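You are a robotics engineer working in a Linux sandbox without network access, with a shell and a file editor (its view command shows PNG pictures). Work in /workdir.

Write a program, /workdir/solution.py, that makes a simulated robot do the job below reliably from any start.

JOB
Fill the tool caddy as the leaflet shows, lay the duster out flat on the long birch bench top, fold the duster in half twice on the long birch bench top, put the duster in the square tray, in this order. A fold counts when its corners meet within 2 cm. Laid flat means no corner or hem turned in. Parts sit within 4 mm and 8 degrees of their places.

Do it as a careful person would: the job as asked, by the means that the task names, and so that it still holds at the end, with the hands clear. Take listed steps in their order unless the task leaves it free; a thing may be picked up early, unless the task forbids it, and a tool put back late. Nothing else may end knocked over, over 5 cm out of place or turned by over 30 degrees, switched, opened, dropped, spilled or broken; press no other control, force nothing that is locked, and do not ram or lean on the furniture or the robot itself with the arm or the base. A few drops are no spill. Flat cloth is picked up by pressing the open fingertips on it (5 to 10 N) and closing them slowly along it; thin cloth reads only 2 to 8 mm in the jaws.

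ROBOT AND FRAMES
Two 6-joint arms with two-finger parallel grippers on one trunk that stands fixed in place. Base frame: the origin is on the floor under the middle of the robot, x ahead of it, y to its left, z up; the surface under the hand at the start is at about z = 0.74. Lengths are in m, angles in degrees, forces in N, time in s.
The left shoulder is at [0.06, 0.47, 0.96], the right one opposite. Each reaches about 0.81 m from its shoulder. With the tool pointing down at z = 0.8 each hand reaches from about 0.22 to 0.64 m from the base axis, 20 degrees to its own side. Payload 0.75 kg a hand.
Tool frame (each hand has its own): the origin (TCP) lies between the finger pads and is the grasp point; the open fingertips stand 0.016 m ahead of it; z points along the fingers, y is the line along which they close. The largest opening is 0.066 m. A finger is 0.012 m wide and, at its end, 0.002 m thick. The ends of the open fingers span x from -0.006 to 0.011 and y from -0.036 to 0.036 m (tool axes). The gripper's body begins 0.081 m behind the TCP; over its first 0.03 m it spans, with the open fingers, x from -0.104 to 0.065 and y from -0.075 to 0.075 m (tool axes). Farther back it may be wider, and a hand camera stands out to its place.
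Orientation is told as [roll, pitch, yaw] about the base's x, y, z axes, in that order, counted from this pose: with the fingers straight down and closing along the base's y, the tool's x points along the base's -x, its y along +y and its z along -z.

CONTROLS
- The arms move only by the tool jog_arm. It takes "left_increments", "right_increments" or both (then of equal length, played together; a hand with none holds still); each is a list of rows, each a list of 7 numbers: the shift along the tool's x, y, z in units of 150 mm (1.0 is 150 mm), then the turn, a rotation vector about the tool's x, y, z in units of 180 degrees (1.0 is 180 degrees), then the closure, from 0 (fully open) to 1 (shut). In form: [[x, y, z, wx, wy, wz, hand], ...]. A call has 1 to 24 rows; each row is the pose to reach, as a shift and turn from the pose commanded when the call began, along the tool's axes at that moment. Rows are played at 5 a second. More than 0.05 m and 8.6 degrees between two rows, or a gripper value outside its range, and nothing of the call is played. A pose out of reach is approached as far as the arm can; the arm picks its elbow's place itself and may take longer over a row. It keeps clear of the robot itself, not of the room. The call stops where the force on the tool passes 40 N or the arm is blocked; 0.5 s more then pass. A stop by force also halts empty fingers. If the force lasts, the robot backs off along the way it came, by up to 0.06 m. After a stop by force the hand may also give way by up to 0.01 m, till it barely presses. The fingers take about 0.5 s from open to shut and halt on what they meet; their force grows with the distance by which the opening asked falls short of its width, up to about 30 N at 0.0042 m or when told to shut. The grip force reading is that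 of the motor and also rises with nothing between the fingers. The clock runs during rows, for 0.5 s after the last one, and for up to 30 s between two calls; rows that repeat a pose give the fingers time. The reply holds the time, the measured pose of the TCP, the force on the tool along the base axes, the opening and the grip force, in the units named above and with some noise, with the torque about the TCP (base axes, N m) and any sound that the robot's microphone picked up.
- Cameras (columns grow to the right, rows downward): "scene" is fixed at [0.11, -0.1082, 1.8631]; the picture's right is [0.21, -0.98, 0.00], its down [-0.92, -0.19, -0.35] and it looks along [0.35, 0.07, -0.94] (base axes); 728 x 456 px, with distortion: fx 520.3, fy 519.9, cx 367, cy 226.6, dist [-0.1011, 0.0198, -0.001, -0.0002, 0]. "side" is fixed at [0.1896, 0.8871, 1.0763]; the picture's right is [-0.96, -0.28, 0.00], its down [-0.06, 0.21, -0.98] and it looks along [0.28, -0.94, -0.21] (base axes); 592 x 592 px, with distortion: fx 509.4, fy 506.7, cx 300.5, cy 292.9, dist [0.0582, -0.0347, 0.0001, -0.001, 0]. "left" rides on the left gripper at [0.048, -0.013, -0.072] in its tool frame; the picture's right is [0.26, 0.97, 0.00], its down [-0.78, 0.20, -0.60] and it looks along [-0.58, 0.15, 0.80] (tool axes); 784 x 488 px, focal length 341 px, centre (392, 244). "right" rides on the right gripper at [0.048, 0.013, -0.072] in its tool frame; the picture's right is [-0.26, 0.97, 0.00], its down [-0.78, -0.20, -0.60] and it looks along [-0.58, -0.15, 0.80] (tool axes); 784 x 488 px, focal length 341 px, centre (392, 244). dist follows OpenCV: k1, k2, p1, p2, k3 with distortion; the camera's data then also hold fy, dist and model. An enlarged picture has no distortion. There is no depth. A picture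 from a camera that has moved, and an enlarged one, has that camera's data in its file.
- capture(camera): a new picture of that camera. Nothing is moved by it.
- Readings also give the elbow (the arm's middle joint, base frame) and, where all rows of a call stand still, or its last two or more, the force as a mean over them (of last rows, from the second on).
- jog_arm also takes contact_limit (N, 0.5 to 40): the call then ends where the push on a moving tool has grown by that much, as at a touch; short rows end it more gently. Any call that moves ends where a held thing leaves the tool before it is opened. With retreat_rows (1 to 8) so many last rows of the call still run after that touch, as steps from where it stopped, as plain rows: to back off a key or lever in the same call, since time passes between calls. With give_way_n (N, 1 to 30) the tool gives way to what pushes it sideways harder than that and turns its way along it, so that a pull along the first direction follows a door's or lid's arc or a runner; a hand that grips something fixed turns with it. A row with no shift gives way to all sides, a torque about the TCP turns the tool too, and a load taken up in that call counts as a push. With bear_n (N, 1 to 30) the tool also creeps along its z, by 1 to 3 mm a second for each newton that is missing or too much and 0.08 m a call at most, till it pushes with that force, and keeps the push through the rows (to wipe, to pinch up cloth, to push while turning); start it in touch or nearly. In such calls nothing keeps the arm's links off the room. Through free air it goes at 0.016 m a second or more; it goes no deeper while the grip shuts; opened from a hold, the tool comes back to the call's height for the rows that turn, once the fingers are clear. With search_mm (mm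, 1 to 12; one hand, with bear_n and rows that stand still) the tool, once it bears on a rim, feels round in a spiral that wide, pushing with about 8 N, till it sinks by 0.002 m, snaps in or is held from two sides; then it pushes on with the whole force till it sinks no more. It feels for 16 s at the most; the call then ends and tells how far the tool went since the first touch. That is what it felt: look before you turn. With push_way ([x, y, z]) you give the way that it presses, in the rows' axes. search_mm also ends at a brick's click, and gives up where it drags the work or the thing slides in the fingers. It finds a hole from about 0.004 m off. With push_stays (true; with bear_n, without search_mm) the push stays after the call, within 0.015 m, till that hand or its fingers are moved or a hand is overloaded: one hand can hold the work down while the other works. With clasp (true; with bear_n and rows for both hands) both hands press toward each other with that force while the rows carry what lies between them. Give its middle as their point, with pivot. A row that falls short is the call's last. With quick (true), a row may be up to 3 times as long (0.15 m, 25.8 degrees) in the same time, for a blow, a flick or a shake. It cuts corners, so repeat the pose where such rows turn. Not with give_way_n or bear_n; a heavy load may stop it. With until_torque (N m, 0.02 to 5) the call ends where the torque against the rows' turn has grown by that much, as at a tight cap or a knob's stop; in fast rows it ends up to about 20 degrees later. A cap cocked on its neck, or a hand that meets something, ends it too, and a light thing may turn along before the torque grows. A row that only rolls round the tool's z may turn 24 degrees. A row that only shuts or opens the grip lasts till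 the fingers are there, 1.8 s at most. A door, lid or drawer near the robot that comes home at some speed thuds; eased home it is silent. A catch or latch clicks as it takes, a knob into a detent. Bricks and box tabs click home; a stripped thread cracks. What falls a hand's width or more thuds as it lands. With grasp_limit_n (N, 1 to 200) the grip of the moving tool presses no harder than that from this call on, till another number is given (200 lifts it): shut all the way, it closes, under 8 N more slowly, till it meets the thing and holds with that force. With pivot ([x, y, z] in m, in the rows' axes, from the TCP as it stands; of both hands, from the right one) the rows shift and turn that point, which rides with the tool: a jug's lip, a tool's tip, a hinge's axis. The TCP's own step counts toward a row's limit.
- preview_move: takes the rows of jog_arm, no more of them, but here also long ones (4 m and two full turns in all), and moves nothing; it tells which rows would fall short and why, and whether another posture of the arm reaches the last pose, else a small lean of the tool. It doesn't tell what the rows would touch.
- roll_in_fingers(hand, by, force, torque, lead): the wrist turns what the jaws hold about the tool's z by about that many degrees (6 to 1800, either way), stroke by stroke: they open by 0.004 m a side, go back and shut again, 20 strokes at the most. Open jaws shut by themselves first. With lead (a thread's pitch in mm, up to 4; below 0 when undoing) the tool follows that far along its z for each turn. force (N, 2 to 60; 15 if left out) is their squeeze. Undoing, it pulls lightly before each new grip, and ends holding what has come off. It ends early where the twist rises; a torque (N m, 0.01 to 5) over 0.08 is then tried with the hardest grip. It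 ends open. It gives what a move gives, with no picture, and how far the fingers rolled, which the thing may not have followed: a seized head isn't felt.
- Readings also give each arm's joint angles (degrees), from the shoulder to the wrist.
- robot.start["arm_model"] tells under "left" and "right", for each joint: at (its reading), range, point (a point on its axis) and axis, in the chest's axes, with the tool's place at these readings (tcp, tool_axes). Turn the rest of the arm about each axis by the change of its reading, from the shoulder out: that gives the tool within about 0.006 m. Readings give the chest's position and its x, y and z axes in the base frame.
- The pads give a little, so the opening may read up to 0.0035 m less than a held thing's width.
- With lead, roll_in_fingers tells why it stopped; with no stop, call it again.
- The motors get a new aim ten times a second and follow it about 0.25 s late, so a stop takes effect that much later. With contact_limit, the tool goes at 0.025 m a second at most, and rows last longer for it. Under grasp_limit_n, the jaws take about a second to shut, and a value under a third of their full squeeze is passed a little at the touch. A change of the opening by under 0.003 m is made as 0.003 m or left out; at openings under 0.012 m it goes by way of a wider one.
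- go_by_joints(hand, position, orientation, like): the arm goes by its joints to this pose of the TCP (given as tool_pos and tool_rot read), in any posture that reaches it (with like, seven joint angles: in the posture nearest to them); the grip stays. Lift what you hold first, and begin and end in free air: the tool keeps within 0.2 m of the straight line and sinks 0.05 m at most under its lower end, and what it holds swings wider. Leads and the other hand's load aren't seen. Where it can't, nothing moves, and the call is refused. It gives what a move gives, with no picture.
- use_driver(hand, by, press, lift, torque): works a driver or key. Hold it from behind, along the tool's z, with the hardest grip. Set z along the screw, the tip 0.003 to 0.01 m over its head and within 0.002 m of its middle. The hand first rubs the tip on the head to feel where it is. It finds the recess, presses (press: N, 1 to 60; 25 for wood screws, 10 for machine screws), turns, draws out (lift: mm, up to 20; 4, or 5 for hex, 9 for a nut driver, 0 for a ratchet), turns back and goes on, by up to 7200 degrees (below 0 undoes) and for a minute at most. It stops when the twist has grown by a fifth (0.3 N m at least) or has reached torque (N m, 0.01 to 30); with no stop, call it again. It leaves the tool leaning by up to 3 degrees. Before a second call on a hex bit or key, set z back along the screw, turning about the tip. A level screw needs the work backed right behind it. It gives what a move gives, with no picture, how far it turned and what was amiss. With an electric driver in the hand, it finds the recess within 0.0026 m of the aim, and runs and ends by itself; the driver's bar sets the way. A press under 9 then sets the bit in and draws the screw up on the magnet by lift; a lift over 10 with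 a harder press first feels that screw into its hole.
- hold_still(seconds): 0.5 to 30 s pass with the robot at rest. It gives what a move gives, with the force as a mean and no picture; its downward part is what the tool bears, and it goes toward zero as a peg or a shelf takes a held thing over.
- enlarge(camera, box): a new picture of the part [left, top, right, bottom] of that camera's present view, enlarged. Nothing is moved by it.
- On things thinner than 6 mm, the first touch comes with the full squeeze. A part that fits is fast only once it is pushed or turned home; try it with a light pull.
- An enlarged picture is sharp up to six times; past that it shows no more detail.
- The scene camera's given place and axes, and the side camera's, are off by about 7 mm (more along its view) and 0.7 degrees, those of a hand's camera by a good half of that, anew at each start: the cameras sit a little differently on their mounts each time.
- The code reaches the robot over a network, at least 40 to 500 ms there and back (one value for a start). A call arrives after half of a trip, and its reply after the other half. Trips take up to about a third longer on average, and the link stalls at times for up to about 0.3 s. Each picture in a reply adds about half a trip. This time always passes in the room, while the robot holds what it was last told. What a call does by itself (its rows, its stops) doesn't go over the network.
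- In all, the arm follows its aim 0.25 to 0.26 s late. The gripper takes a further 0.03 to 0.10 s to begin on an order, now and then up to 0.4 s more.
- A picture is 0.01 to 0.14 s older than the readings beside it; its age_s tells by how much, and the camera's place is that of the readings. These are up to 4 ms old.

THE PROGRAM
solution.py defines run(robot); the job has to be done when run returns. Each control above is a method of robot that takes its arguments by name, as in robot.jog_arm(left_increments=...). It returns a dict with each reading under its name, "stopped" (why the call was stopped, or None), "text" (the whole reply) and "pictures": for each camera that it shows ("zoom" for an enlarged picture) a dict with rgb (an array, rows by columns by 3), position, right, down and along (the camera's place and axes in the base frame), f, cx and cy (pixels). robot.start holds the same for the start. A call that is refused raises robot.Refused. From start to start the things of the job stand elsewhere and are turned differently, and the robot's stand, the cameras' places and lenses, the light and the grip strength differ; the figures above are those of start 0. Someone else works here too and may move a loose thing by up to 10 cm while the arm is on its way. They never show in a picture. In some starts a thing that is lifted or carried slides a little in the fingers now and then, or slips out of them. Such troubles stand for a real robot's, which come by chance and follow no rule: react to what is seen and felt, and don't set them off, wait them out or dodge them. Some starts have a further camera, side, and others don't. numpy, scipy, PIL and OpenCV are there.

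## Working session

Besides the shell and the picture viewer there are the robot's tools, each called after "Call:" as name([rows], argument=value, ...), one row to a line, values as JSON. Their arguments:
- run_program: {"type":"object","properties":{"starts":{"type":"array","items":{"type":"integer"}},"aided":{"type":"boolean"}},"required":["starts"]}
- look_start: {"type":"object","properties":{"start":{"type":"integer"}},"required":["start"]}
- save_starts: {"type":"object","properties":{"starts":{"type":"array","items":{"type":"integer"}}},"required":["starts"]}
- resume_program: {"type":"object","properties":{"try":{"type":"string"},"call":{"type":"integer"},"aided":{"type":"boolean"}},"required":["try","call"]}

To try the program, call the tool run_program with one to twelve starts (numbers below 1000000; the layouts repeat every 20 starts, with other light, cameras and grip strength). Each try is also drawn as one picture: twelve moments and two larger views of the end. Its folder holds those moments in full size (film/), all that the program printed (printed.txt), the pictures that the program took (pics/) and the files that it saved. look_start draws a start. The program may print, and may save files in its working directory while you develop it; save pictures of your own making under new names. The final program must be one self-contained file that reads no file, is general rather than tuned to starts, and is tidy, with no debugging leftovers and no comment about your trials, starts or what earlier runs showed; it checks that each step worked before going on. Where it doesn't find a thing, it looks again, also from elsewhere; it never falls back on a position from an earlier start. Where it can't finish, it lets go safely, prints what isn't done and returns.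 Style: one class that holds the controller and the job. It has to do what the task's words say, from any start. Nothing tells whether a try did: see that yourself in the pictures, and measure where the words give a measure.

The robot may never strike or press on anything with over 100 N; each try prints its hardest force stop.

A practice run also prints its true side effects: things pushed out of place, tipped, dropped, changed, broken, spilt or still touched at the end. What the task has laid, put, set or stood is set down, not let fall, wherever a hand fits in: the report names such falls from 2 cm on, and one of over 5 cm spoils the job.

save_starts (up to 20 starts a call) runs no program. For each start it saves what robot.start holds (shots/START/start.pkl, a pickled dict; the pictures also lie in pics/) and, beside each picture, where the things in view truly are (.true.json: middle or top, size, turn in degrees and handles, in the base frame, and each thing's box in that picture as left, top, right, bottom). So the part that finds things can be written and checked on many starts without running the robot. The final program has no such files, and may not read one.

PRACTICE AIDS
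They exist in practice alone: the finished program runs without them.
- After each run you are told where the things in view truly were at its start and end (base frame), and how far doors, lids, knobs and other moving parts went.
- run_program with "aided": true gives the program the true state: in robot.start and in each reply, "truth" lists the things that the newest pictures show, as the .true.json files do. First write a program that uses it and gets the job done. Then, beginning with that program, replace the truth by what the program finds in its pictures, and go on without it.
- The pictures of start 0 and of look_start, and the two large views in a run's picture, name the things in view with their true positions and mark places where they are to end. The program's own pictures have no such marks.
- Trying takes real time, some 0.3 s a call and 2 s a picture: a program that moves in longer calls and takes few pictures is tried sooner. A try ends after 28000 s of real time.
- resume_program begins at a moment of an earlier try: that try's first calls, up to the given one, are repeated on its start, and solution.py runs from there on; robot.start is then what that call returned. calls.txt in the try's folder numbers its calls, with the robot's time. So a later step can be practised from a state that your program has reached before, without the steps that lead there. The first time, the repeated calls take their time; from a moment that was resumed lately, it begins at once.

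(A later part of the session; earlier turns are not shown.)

Call:
resume_program(try="runs/045_start0", call=240, aided=true)

```text
start 0: the program ran to its end; ended at 681 s after 41 calls; force stops 0; side effects: none; picture: runs/052_start0/film.png
truly, at the start (base frame, m): parts tube middle [0.394, 0.044, 0.783], turned 16.0 degrees; parts tube middle [0.456, 0.061, 0.783], turned 40.0 degrees; parts tube middle [0.456, 0.205, 0.783], turned 17.0 degrees; parts tube middle [0.387, 0.169, 0.783], turned -112.0 degrees; gear oil dropper middle [0.342, 0.16, 0.789], turned -168.0 degrees; round pin punch middle [0.43, 0.13, 0.791], turned -90.0 degrees; duster middle [0.494, -0.188, 0.756], its own corners [[0.578, -0.139, 0.741], [0.59, -0.223, 0.748], [0.405, -0.196, 0.741], [0.432, -0.128, 0.741]], 27% lying open; long birch bench top top [0.67, -0.16, 0.74], turned -90.0 degrees; square tray top [0.413, -0.469, 0.744], turned -93.0 degrees; tool caddy middle [0.535, 0.13, 0.766], turned -90.0 degrees; caddy board middle [0.45, 0.13, 0.744], turned -90.0 degrees
truly, at the end (base frame, m): parts tube middle [0.393, 0.045, 0.783], turned 15.0 degrees; parts tube middle [0.456, 0.061, 0.783], turned 43.0 degrees; parts tube middle [0.456, 0.206, 0.783], turned 17.0 degrees; parts tube middle [0.387, 0.17, 0.783], turned -112.0 degrees; gear oil dropper middle [0.342, 0.161, 0.789], turned -168.0 degrees; round pin punch middle [0.43, 0.131, 0.791], turned -90.0 degrees; duster middle [0.447, -0.131, 0.744], its own corners [[0.521, -0.071, 0.743], [0.512, -0.075, 0.752], [0.515, -0.05, 0.741], [0.508, -0.056, 0.75]], 26% lying open; long birch bench top top [0.67, -0.16, 0.74], turned -90.0 degrees; square tray top [0.413, -0.469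, 0.744], turned -93.0 degrees; caddy board middle [0.45, 0.131, 0.744], turned -90.0 degrees; tool caddy middle [0.535, 0.13, 0.766], turned -90.0 degrees; square tray middle [0.413, -0.469, 0.752], turned -93.0 degrees; caddy leaflet middle [0.856, -0.034, 0.873], turned -97.0 degrees
```

```bash
cd /workdir; d=$(ls -d runs/* | tail -1); echo $d; grep -E "SH|Error|STOP" $d/out.txt | cut -d']' -f2- | cut -c1-150
```

```text
runs/052_start0
 SH trial 0.006 0.044 3 1 [150. 154. 150. 151.]
 SH held [  9 -11   0] rel on [ 0 -1 -2 -3] x [ 0 -2 -1 -1] w 10.4 19.8
 SH lift [  6 -27   0] rel on [ 0  3 -2  8] x [ 0 -2 -1 -3] w 10.4 19.6
 SH down [  2 -77   0] rel on [ 0  9  0 18] x [ 0  0 -1  1] w 10.4 19.7
 SH back 94 [  2 -77   0] rel on [ 0  8  0 17] x [ 0  1 -1  1] w 10.4 19.8
 SH back 81 [  4 -68   0] rel on [ 0  7 -1 16] x [ 0  0 -1  2] w 10.4 19.7
 SH back 72 [  5 -60   0] rel on [ 0  8 -1 16] x [ 0  0 -1  1] w 10.4 20.0
 SH back 63 [  6 -53   0] rel on [ 0  8 -1 16] x [ 0  0 -1  2] w 10.4 20.1
 SH free [  6 -53   0] rel on [ 0  8 -1 16] x [ 0  0 -1  2] w 24.4 0.1
 SH yaw [ 0.  -5.9]
 SH trial 0.006 0.044 3 1 [152. 153. 154. 154.]
 SH held [ 5 -5  0] rel on [0 0 0 3] x [ 0 -1  1 -2] w 2.4 30.1
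 SH lift [  1 -34   0] rel on [ 0  0  1 -2] x [ 0  0  2 -4] w 2.4 30.4
 SH down [ -1 -88   0] rel on [0 2 4 6] x [ 0  0  2 -3] w 2.4 30.1
 SH back 93 [ -1 -88   0] rel on [0 2 3 5] x [ 0  0  2 -2] w 2.4 30.5
 SH back 83 [  1 -82   0] rel on [0 1 3 5] x [ 0  0  2 -2] w 2.4 30.3
 SH back 73 [  2 -75   0] rel on [0 1 3 5] x [ 0 -1  2 -3] w 2.4 30.1
 SH back 63 [  3 -64   0] rel on [0 1 3 5] x [ 0 -1  2 -3] w 2.4 30.0
 SH free [  3 -62   0] rel on [0 2 3 4] x [ 0 -1  2 -2] w 24.4 0.0
 SH yaw [ 0.  -6.2]
```

```bash
cd /workdir; ls; wc -l parts/*.py; cat solution.py; cat build.py
```

```text
an1.py
an2.py
an3.py
brief.py
build.py
cl.py
det.py
dev
fl.py
grid.py
jl.py
mont.py
parts
pics
pnp.pkl
rows.py
runs
seq.py
shots
solution.py
start0
strip.py
t1.py
t2.py
t3.py
t4.py
t5.py
t6.py
t7.py
t8.py
t9.py
tile.py
tips.py
v
w.py
  225 parts/00_head.py
  273 parts/10_motion.py
  284 parts/20_camera.py
  106 parts/30_parts.py
  190 parts/40_caddy.py
  336 parts/50_cloth_moves.py
  140 parts/60_flatten.py
  109 parts/70_fold.py
 1663 total
import sys; sys.path.insert(0,'/workdir/dev')
from exp import *
def trial(s,lip,width,dip,still):
    c=s.see_cloth()
    on=unit(c.corners[1:3].mean(0)-c.corners[[0,3]].mean(0))
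    plan=s.plan_pinch("right",s.edge_grip(c,*c.corners[1:3],c.sides[1]/2,lip,width,dip,still),heading(on)+np.pi/2,either_way=True)
    s.say('SH trial',lip,width,dip,still,(c.sides*1000).round()); s.meet('before')
    C0=s.corners()
    if s.pinch(plan,again=False):
        s.shifts('held',C0,on)
        p=at_height(s.fingertip('right'),BENCH)
        s.lead_cloth({'right':[p+.01*on+.06*UP]},.02); s.shifts('lift',C0,on)
        s.lead_cloth({'right':[p+.05*on+.07*UP,p+.1*on+.008*UP]},.02); s.shifts('down',C0,on)
        for k in range(1,5):
            s.lead_cloth({'right':[p+(.1-.009*k)*on+.006*UP]},.01); s.shifts(f'back {((s.fingertip("right")-p)@on*1000):.0f}',C0,on)
    s.let_go(); c2=s.see_cloth(); s.shifts('free',C0,on); s.detail(c2,'t2'); s.say('SH yaw',np.degrees([c.yaw,c2.yaw]))
    s.slide(c2,at_height(c.middle-c2.middle,0),wrapped(c.yaw-c2.yaw))
def scoop(s,roll):
    c=s.see_cloth(); C0=s.corners()
    on=unit(c.corners[1:3].mean(0)-c.corners[[0,3]].mean(0)); end=c.corners[1:3].mean(0); end=at_height(c.outline[length(c.outline-end-.006*on).argmin()],BENCH)
    A=pointing(heading(on)+np.pi/2,0,np.radians(roll)); low=np.array([0,np.sign(-A[2,1])*.034,FINGERTIP]); P=frame(end+.015*on-A@low,A)
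    s.say('SH scoop',roll); s.closure['right']=0.
    s.move({'right':s.route('right',shifted(P,.05*UP),.87)+[shifted(P,.012*UP)]})
    rows=[s.pressing('right',shifted(P,-d*on),1.5) for d in np.linspace(0,.05,12)]
    s.play({'right':[*np.linspace(s.joints('right'),rows[0],6)[1:],*rows,rows[-1]]})
    s.shifts(f'scooped {(carry(s.pose("right"),low)-end)*1000}',C0,on); s.hand('right','sc'); s.side('sc'); s.snap('sc')
    s.move({'right':shifted(s.pose('right'),.03*on+.01*UP)}); s.move({'right':shifted(s.pose('right'),.08*UP)})
    c2=s.see_cloth(); s.shifts('free',C0,on)
    s.slide(c2,at_height(c.middle-c2.middle,0)+.001,wrapped(c.yaw-c2.yaw))
def main(s):
    s.sides=True
    k=s.variant()
    if k==0: trial(s,.006,.044,3,1); trial(s,.006,.044,3,1)
    else: scoop(s,56); scoop(s,50)
def run(robot): auto(robot,'045_*','046_*','037_*','036_*').go(main)
# build.py [final]: joins parts/*.py into dev/job.py (and solution.py with "final")
import glob,sys
src='\n'.join(open(f).read().rstrip('\n')+'\n' for f in sorted(glob.glob('/workdir/parts/*.py')))
src=src.replace('\n\n\n\n','\n\n\n')
compile(src,'job.py','exec')
open('/workdir/dev/job.py','w').write(src)
if 'final' in sys.argv: open('/workdir/solution.py','w').write(src)
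print(len(src.splitlines()),'lines')
```

```bash
cd /workdir; cat parts/00_head.py parts/10_motion.py
```

```text
"""Fill the tool caddy, then flatten the duster, fold it twice and put it in the tray.

Lengths are in metres, angles in radians unless a name says otherwise, and poses are
4 x 4 matrices in the base frame.
"""
from collections import namedtuple
from itertools import permutations, product
from types import SimpleNamespace as Record

import cv2
import numpy as np
from scipy import ndimage
from scipy.optimize import least_squares
from scipy.spatial.transform import Rotation

# The robot.
HANDS = ("left", "right")
SIDE = {"left": -1.0, "right": 1.0}
DEGREE = np.pi / 180
UP = np.array([0.0, 0.0, 1.0])
FINGERS_DOWN = np.diag([-1.0, 1.0, -1.0])
FLANGE = np.array([[0.0, 0.0, 1.0], [0.0, 1.0, 0.0], [-1.0, 0.0, 0.0]])
JOINT_LOW = DEGREE * np.array([-165, -95, 34, -100, 20, -168])
JOINT_HIGH = DEGREE * np.array([165, 64, 165, 100, 120, 168])
JOINT_PLAY = DEGREE * np.array([[-0.3, -0.75, -0.4, -0.14, -0.14, -0.14],
                                [0.3, 0.5, 0.3, 0.14, 0.14, 0.14]])
JOINT_GIVE = 0.42 * DEGREE
PARKED = DEGREE * np.array([80, -20, 115, 0, 85, 0])
STAND = (0.2, 0.85)
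REACH = 0.768
FULL_OPENING = 0.066
FINGERTIP = 0.016
HAND_CAMERA = np.array([0.048, 0.0, -0.072])

# The bench and the things on it.
BENCH = 0.74
BOARD = np.array([0.30, 0.25, 0.009])
CADDY = np.array([0.092, 0.172, 0.034])
BOARD_TOP = BENCH + BOARD[2]
CADDY_TOP = BOARD_TOP + CADDY[2]
TRAY = np.array([0.23, 0.23, 0.025])
WOOD = np.array([0.28, -0.42])
GREY = np.array([-0.03, 0.05])
# The caddy's holes as the leaflet shows them from above, and the coloured rings round them.
HOLES = {
    "red tube": (0.023, -0.056), "blue tube": (0.023, 0.0), "black tube": (0.023, 0.056),
    "yellow tube": (-0.023, 0.056), "dropper": (-0.023, 0.0), "punch": (-0.023, -0.056),
}
RINGS = {
    "red tube": (0.01685, (0.90, 0.46)), "blue tube": (0.01685, (-0.96, 1.13)),
    "black tube": (0.01685, (-0.27, 0.46)), "yellow tube": (0.01685, (-0.07, -0.77)),
    "punch": (0.01285, (-1.04, 0.31)),
}
# The parts, in the leaflet's order. Each is a profile of (height, half width, material up to there).
PARTS = {colour + " tube": [(0, 0.012, colour), (0.001, 0.013, colour), (0.032, 0.013, colour),
                            (0.049, 0.013, "white"), (0.067, 0.0133, colour), (0.068, 0.0124, colour),
                            (0.068, 0, colour)] for colour in ("red", "blue", "black", "yellow")}
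PARTS["dropper"] = [(0, 0.0105, "cream"), (0.0015, 0.012, "cream"), (0.0505, 0.012, "cream"),
                    (0.052, 0.0105, "cream"), (0.052, 0.0075, "cream"), (0.0615, 0.0075, "white"),
                    (0.066, 0.0032, "white"), (0.08, 0.0016, "white"), (0.08, 0, "white")]
PARTS["punch"] = [(0, 0.0078, "teal"), (0.0012, 0.009, "teal"), (0.0505, 0.009, "teal"),
                  (0.0595, 0.004, "teal"), (0.0595, 0.002, "teal"), (0.084, 0.002, "steel"),
                  (0.084, 0, "steel")]
# Materials: their tint, how pale it may look, and the range of their brightness (see shades).
MATERIALS = {
    "red": (1.15, 0.05, 0.4, 3.8, 5.2), "blue": (-0.68, 0.72, 0.5, 4.0, 5.3),
    "yellow": (0.22, -1.22, 0.55, 4.0, 5.3), "teal": (-0.82, -0.03, 0.5, 4.0, 5.1),
    "black": (0.02, 0.01, 0, 3.0, 4.2), "white": (0.02, -0.04, 0, 5.15, 6.0),
    "cream": (0.09, -0.34, 0.85, 4.6, 5.5), "steel": (0.01, -0.04, 0, 4.2, 5.1),
}
HOLE_DEPTH = 0.024
GRIP_HEIGHT = 0.05
DUSTER = 0.30
MOST_LAYS = 12
CORNERS = np.array([(-1, 1, 0), (-1, -1, 0), (1, -1, 0), (1, 1, 0)])

# A place to pinch cloth: the opening, the degrees that the pleat may be off, how sure it is to be a
# corner, the slope by which the fingertip on that side is to stand lower than the other, and the way
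# toward the fingertip that is to stand still while the jaws close.
Grip = namedtuple("Grip", "point width leeway trust dip still", defaults=(0.0, np.zeros(3), np.zeros(3)))


def turn(vector):
    """The rotation matrix of a rotation vector."""
    return cv2.Rodrigues(np.array(vector, float))[0]


def turn_of(axes):
    """The rotation vector of a rotation matrix."""
    return Rotation.from_matrix(axes).as_rotvec()


def frame(position=(0, 0, 0), axes=np.eye(3)):
    pose = np.eye(4)
    pose[:3, :3], pose[:3, 3] = axes, position
    return pose


def nudge(six):
    """The pose made of a shift and a rotation vector."""
    return frame(six[:3], turn(six[3:]))


def difference(start, end):
    """The shift and rotation vector from one pose to another, in the axes of the first."""
    step = np.linalg.inv(start) @ end
    return np.r_[step[:3, 3], turn_of(step[:3, :3])]


def carry(pose, points):
    return np.asarray(points) @ pose[:3, :3].T + pose[:3, 3]


def shifted(pose, shift):
    return frame(pose[:3, 3] + shift, pose[:3, :3])


def at_height(point, height):
    return np.array([point[0], point[1], height])


def pointing(yaw=0.0, lean=0.0, roll=0.0):
    """Tool axes with the fingers down, leaning toward the heading yaw."""
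    return turn([0, 0, yaw]) @ turn([0, -lean, 0]) @ turn([roll, 0, 0]) @ FINGERS_DOWN


def length(vectors):
    return np.linalg.norm(vectors, axis=-1)


def unit(vectors):
    return vectors / np.maximum(length(vectors), 1e-12)[..., None]


def heading(vector):
    return np.arctan2(vector[1], vector[0])


def wrapped(angle):
    return (angle + np.pi) % (2 * np.pi) - np.pi


def spin(angle):
    return frame(axes=turn(angle * UP))


def circle(count):
    angles = np.arange(count) * 2 * np.pi / count
    return np.c_[np.cos(angles), np.sin(angles), np.zeros(count)]


def shades(rgb, blur=0.7):
    """Per pixel: log red over green, log blue over green, and log brightness."""
    logs = np.log(cv2.GaussianBlur(rgb.astype(np.float32), (0, 0), blur) + 10)
    red, green, blue = cv2.split(logs)
    return cv2.merge([red - green, blue - green, (red + green + blue) / 3])


def likeness(colours, materials):
    """From 0 to 1, how well shades fit rows of the table of materials."""
    materials = np.asarray(materials)
    tint, bright = materials[..., :2], colours[..., 2]
    share = np.clip((colours[..., :2] * tint).sum(-1) / (tint ** 2).sum(-1), materials[..., 2], 1.15)
    hue = length(colours[..., :2] - share[..., None] * tint) / (0.11 + 0.08 * length(tint))
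    light = (bright - np.clip(bright, materials[..., 3], materials[..., 4])) / 0.25
    return np.nan_to_num(np.exp(-(hue ** 2 + light ** 2) / 2))


def project(view, points, pose=None):
    """The pixels of points in a view, whose camera may be given another pose."""
    pose = view.pose if pose is None else pose
    local = (np.asarray(points) - pose[:3, 3]) @ pose[:3, :3]
    plane = local[..., :2] / np.maximum(local[..., 2:], 1e-3)
    if view.bend is not None:
        square = np.minimum((plane ** 2).sum(-1, keepdims=True), 2.0)
        plane = plane * (1 + view.bend[0] * square + view.bend[1] * square ** 2)
    return plane * view.focal + view.centre


def sample(image, pixels):
    """The image's values at pixels, NaN outside it."""
    count = pixels.size // 2
    grid = np.resize(pixels.astype(np.float32), (count // 1000 + 1, 1000, 2))
    values = cv2.remap(image, grid, None, cv2.INTER_LINEAR, borderValue=(np.nan,) * 4)
    return values.reshape(-1, *image.shape[2:])[:count].reshape(pixels.shape[:-1] + image.shape[2:])


def ground(low, high, height, cell):
    """A grid of points on a level plane; rows go along x and columns along y."""
    x, y = np.meshgrid(np.arange(low[0], high[0], cell), np.arange(low[1], high[1], cell),
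                       indexing="ij")
    return np.dstack([x, y, np.full_like(x, height)])


def annulus(inner, outer, cell):
    """A filter kernel that averages between two radii."""
    reach = int(0.026 / cell)
    radius = np.hypot(*np.mgrid[-reach:reach + 1, -reach:reach + 1]) * cell
    kernel = ((radius >= inner) & (radius <= outer)).astype(np.float32)
    return kernel / kernel.sum()


def mesh(profile):
    """The facets of a part, and each facet's four borders, which run anticlockwise round it."""
    rims = [(0, 0, profile[0][2])]
    for height, radius, material in profile:
        pieces = 1 + int((height - rims[-1][0]) / 0.007)
        rims += [(*rim, material) for rim in np.linspace(rims[-1][:2], (height, radius), pieces + 1)[1:]]
    spokes = circle(24)
    square = np.minimum(1 / np.abs(spokes).max(1, keepdims=True), 1.34)
    corners = np.array([spokes * radius * (square if material == "cream" and radius > 0.01 else 1)
                        + height * UP for height, radius, material in rims])
    onward = np.roll(corners, -1, 1)
    starts = np.array([corners[:-1], onward[:-1], onward[1:], corners[1:]]).reshape(4, -1, 3)
    index = np.arange(starts.shape[1]).reshape(-1, 24)
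    beyond = np.array([np.r_[index[:1], index[:-1]], np.roll(index, -1, 1),
                       np.r_[index[1:], index[-1:]], np.roll(index, 1, 1)]).ravel()
    middles, normals = starts.mean(0), np.cross(starts[2] - starts[0], starts[3] - starts[1])
    own = np.tile(index.ravel(), 4)
    materials = np.repeat([MATERIALS[material] for *_, material in rims[1:]], 24, 0)
    return Record(height=profile[-1][0], radius=profile[1][1], middles=middles, normals=normals,
                  own=own, beyond=beyond, materials=materials[own],
                  differ=(materials[own] != materials[beyond]).any(1),
                  convex=((middles[beyond] - middles[own]) * normals[own]).sum(1) < 1e-12,
                  ends=np.stack([starts, np.roll(starts, -1, 0)], 2).reshape(-1, 2, 3))

class Job:
    """The arms' controller and the job. A step that cannot be done raises RuntimeError."""

    def __init__(self, robot):
        self.robot = robot
        self.state = robot.start
        self.links = {hand: self.measure_links(hand) for hand in HANDS}
        self.offsets = {hand: np.zeros(6) for hand in HANDS}
        self.lead = {hand: np.zeros(6) for hand in HANDS}
        self.closure = {hand: 0.0 for hand in HANDS}
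        self.mounts = {camera: np.zeros(6) for camera in HANDS + ("scene",)}
        self.casts = {camera: np.zeros(3, np.float32) for camera in self.mounts}
        self.scene = None
        self.scene = self.view("scene", robot.start["pictures"]["scene"])
        self.sightings = []
        self.caddy = self.board = self.tray = self.origin = None
        self.parts = {}
        self.pleats, self.released, self.smoothed, self.misses = {}, [], [], 0
        self.chance = np.random.default_rng(1)
        self.shapes = {name: mesh(profile) for name, profile in PARTS.items()}

    # ---- Kinematics ----

    def measure_links(self, hand):
        model = self.robot.start["arm_model"][hand]
        shoulder, elbow, wrist = np.array(model["point"])[[1, 3, 5]]
        upper = elbow - shoulder
        outward = upper @ turn([0, 0, SIDE[hand] * model["at"][0] * DEGREE])[:, 0]
        return Record(shoulder=shoulder + self.state["chest position"], upper=length(upper),
                      crook=np.arctan2(outward, upper[2]) - model["at"][1] * DEGREE,
                      fore=length(wrist - elbow), hand=length(model["tcp"] - wrist))

    def forward(self, hand, joints):
        """The tool's pose at six joint angles."""
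        links, side = self.links[hand], SIDE[hand]
        waist = turn([0, 0, side * joints[0]])
        fore = waist @ turn([0, joints[1] + joints[2] - np.pi / 2, 0])
        axes = (fore @ turn([side * joints[3], 0, 0]) @ turn([0, joints[4], 0])
                @ turn([side * joints[5], 0, 0]) @ FLANGE)
        upper = waist @ turn([0, joints[1] + links.crook, 0]) @ UP
        return frame(links.shoulder + links.upper * upper + links.fore * fore[:, 0]
                     + links.hand * axes[:, 2], axes)

    def inverse(self, hand, pose):
        """The joint angles for a tool pose; out of reach, the arm is stretched toward it."""
        links, side = self.links[hand], SIDE[hand]
        wrist = pose[:3, 3] - links.hand * pose[:3, 2] - links.shoulder
        cosine = (wrist @ wrist - links.upper ** 2 - links.fore ** 2) / (2 * links.upper * links.fore)
        bend = np.arccos(np.clip(cosine, -1, 1))
        raised = np.arctan2(length(wrist[:2]), wrist[2]) - np.arctan2(
            links.fore * np.sin(bend), links.upper + links.fore * np.cos(bend))
        fore = turn([0, 0, heading(wrist)]) @ turn([0, raised + bend - np.pi / 2, 0])
        rest = fore.T @ pose[:3, :3] @ FLANGE.T
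        return np.array([side * heading(wrist), raised - links.crook, bend + links.crook,
                         side * np.arctan2(rest[1, 0], -rest[2, 0]),
                         np.arccos(np.clip(rest[0, 0], -1, 1)),
                         side * np.arctan2(rest[0, 1], rest[0, 2])])

    def slack(self, hand, *poses):
        """How far the joints stay from their limits at these poses; negative if out of reach."""
        joints = np.array([self.inverse(hand, pose) for pose in poses])
        return min((joints - JOINT_LOW).min(), (JOINT_HIGH - joints).min())

    def read_joints(self, hand):
        angles = Rotation.from_euler("xyz", self.state[hand + "_tool_rot"], degrees=True)
        return self.inverse(hand, frame(self.state[hand + "_tool_pos"],
                                        angles.as_matrix() @ FINGERS_DOWN))

    def joints(self, hand):
        return self.read_joints(hand) + self.offsets[hand]

    def pose(self, hand):
        """Where the tool truly is, as far as the calibration tells."""
        return self.forward(hand, self.joints(hand))

    def opening(self, hand):
        return self.state[hand + "_gripper_width"]

    # ---- Motion ----

    def call(self, control, **arguments):
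        reply = getattr(self.robot, control)(**arguments)
        if "left_tool_pos" in reply:
            self.state = reply
        return reply

    def play(self, courses, closures=None, **options):
        """Play rows of joint angles for one or both hands; tells why they were stopped, if so.

        Friction leaves each joint behind its command, so the command is kept ahead by that play.
        """
        courses = {hand: np.c_[course, np.broadcast_to((closures or self.closure)[hand], len(course))]
                   for hand, course in courses.items()}
        while all(map(len, courses.values())):
            rows, aims = {}, {}
            for hand, course in self.subdivide(courses).items():
                last, lead, wanted = self.joints(hand), self.lead[hand], self.lead[hand]
                start = self.forward(hand, last + lead - self.offsets[hand])
                rows[hand + "_increments"], courses[hand] = [], course[24:]
                for joints, grip in zip(course[:24, :6], course[:24, 6]):
                    wanted = np.clip(wanted + 3 * (joints - last), np.minimum(wanted, JOINT_PLAY[0]),
                                     np.maximum(wanted, JOINT_PLAY[1]))
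                    lead = lead + np.clip(wanted - lead, -0.7 * DEGREE, 0.7 * DEGREE)
                    step = difference(start, self.forward(hand, joints + lead - self.offsets[hand]))
                    rows[hand + "_increments"].append(
                        np.r_[step[:3] / 0.15, step[3:] / np.pi, grip].tolist())
                    last, aims[hand] = joints, (joints + lead, float(grip))
            stopped = self.call("jog_arm", **rows, **options)["stopped"]
            for hand, (aim, grip) in aims.items():
                self.lead[hand] = np.clip(aim - self.joints(hand), *JOINT_PLAY) * (not stopped)
                self.lead[hand][1:3] = self.strain(hand)
                self.closure[hand] = grip
            if stopped:
                return stopped
        return None

    def subdivide(self, courses):
        """Put rows in between wherever a course would step farther than a row may."""
        courses = {hand: np.vstack([np.r_[self.joints(hand), course[0, 6]], course])
                   for hand, course in courses.items()}
        count = len(next(iter(courses.values())))
        pieces = [max(self.rows_needed(hand, np.linspace(*course[row:row + 2, :6], 3), 0.036, 6.4)
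                      for hand, course in courses.items()) for row in range(count - 1)]
        times = [row + piece / many for row, many in enumerate(pieces) for piece in range(1, many + 1)]
        return {hand: np.array([np.interp(times, range(count), column) for column in course.T]).T
                for hand, course in courses.items()}

    def strain(self, hand):
        """How far the shoulder's and elbow's commands lead the joints, judged by the force."""
        links, joints = self.links[hand], self.joints(hand)
        waist = turn([0, 0, SIDE[hand] * joints[0]])
        elbow = links.shoulder + links.upper * waist @ turn([0, joints[1] + links.crook, 0]) @ UP
        levers = carry(self.pose(hand), -links.hand * UP) - [links.shoulder, elbow]
        return -JOINT_GIVE * np.cross(levers, self.state[hand + "_wrist_force"]) @ waist[:, 1]

    def eased(self, hand, pose, pivot=0.0, margin=-0.04):
        """The pose, tilted outward about a point of the tool's axis until it is within reach."""
        point = carry(pose, pivot * UP)
        outward = unit(at_height(point - self.links[hand].shoulder, 0))
        best = (-np.inf, pose)
        for tilt in range(80):
            axes = turn(np.cross(outward, UP) * tilt * DEGREE) @ pose[:3, :3]
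            tilted = frame(point - pivot * axes[:, 2], axes)
            slack = self.slack(hand, tilted)
            if slack > best[0]:
                best = (slack, tilted)
            if slack > margin:
                break
        if self.inverse(hand, best[1])[2] < JOINT_LOW[2] - 0.08:
            return self.eased(hand, shifted(pose, -0.01 * outward), pivot, margin)
        return best[1]

    def between(self, hand, start, end, fractions):
        """Joint rows along a straight line, turning the way that the wrist can follow."""
        change = self.inverse(hand, end) - self.inverse(hand, start)
        spin = SIDE[hand] * (change[0] - change[5]) * UP
        tilt = turn_of(turn(-spin) @ end[:3, :3] @ start[:3, :3].T)
        margin = min(-0.04, self.slack(hand, start, end) - 0.01)
        poses = [frame(start[:3, 3] + part * (end[:3, 3] - start[:3, 3]),
                       turn(part * spin) @ turn(part * tilt) @ start[:3, :3]) for part in fractions]
        return [self.inverse(hand, self.eased(hand, pose, margin=margin)) for pose in poses]

    def rows_needed(self, hand, course, stride, degrees=5.5):
        poses = [self.forward(hand, joints) for joints in course]
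        steps = np.array([difference(a, b) for a, b in zip(poses, poses[1:])])
        size = max(length(steps[:, :3]).max() / stride, length(steps[:, 3:]).max() / DEGREE / degrees)
        return max(1, int(np.ceil(size * len(steps) - 0.01)))

    def move(self, paths, stride=0.031, **options):
        """Take hands through their waypoints together, in straight lines."""
        paths = {hand: [self.pose(hand)] + list(np.reshape(path, (-1, 4, 4)))
                 for hand, path in paths.items()}
        courses = {hand: [] for hand in paths}
        legs = len(next(iter(paths.values()))) - 1
        for leg in range(legs):
            ends = {hand: path[leg:leg + 2] for hand, path in paths.items()}
            count = max(self.rows_needed(hand, self.between(hand, *pair, np.linspace(0, 1, 7)), stride)
                        for hand, pair in ends.items())
            fractions = np.arange(1, count + 1) / count
            if leg == 0 and count > 2:
                fractions = np.r_[0.35 / count, fractions]
            if leg == legs - 1 and count > 1:
                fractions = np.r_[fractions[:-1], 1 - 0.3 / count, 1, 1]
            for hand, pair in ends.items():
                courses[hand] += self.between(hand, *pair, fractions)
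        return self.play(courses, **options)

    def settle(self, goals, tolerance=0.003, tries=3):
        """Correct small misses until the hands rest at their goals; tells the miss that is left."""
        for left in range(tries, -1, -1):
            misses = {hand: difference(goal, self.pose(hand)) for hand, goal in goals.items()}
            misses = {hand: np.hypot(length(miss[:3]), 0.05 * length(miss[3:]))
                      for hand, miss in misses.items()}
            off = {hand: goals[hand] for hand in goals if misses[hand] > tolerance}
            if not off or not left:
                return max(misses.values())
            self.move(off)

    def trim(self, hand, spot, target, tolerance=0.001, tries=5):
        """Swing the wrist, which has the least play, until a spot of the tool is over a target."""
        for _ in range(tries):
            pose = self.pose(hand)
            miss = at_height(target - carry(pose, spot), 0)
            if length(miss) < tolerance:
                return
            wrist = carry(pose, -self.links[hand].hand * UP)
            lever = carry(pose, spot) - wrist
            swing = turn(0.7 * np.cross(UP, miss) / lever[2])
            self.move({hand: frame(wrist + swing @ (pose[:3, 3] - wrist), swing @ pose[:3, :3])})

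    def creep(self, hand, spot, shift):
        """Shift a spot of the tool a little; sideways by swinging the wrist, which has least play."""
        pose = self.pose(hand)
        point = carry(pose, spot)
        lever = point - carry(pose, -self.links[hand].hand * UP)
        swing = turn(np.cross(UP, shift) / min(lever[2], -0.15))
        axes = swing @ pose[:3, :3]
        step = difference(pose, frame(point + shift - axes @ spot, axes))
        count = 1 + int(length(shift) / 0.003)
        return self.call("jog_arm", **{hand + "_increments": [
            [*map(float, np.r_[step[:3] / 0.15, step[3:] / np.pi] * row / count), self.closure[hand]]
            for row in range(1, count + 1)]})["stopped"]

    def lower(self, hand, spot, target, tolerance, gate=0.0):
        """Lower a spot of the tool to a target in small steps; tells how far above it that ended.

        The spot is kept over the target, and passes the height `gate` only once it is well so.
        It ends early where the arm no longer follows, which means a light touch.
        """
        lag, waits = 0.0, 0
        miss = target - carry(self.pose(hand), spot)
        for _ in range(36):
            height, aside = -miss[2], at_height(miss, 0)
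            if height < 0.0015 or lag > (0.004 if self.strain(hand)[0] > 1.6 * DEGREE else 0.012):
                break
            down = min(np.clip(0.5 * abs(height - gate), 0.003, 0.012), height + 0.001)
            if height < gate - 0.003:
                aside *= length(aside) > 0.002
            elif height < gate + 0.006 and length(aside) > tolerance and waits < 5:
                down, waits = 0.0005, waits + 1
            if self.creep(hand, spot, 0.7 * aside - down * UP):
                break
            miss = target - carry(self.pose(hand), spot)
            lag = max(0.0, lag + down - (height + miss[2])) * (self.strain(hand)[0] > 0.4 * DEGREE)
        self.lead[hand][1:3] = self.strain(hand)
        return -miss[2]

    def set_opening(self, hands, width, rows=2, **options):
        for_all = np.full(rows, 1 - width / FULL_OPENING)
        return self.play({hand: [self.joints(hand)] * rows for hand in hands},
                         {hand: for_all for hand in hands}, **options)

    def route(self, hand, goal, height):
        """Waypoints up to a safe height, across and down."""
        here = self.pose(hand)
        return [self.eased(hand, shifted(pose, UP * max(0, height - pose[2, 3])))
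                for pose in (here, goal)] + [goal]

    def travel(self, goals, height=0.93, tolerance=0.004):
        """Bring hands to their goals over the top of everything on the bench."""
        stopped = self.move({hand: self.route(hand, goal, height) for hand, goal in goals.items()})
        if not stopped:
            self.settle(goals, tolerance)
        return stopped

    def park(self, *hands):
        """Take hands back over the robot's own stand, out of the scene camera's way."""
        goals = {hand: self.forward(hand, PARKED) for hand in hands}
        goals = {hand: goal for hand, goal in goals.items()
                 if length(goal[:3, 3] - self.pose(hand)[:3, 3]) > 0.03}
        if goals:
            self.travel(goals, 0.97, 0.03)
```

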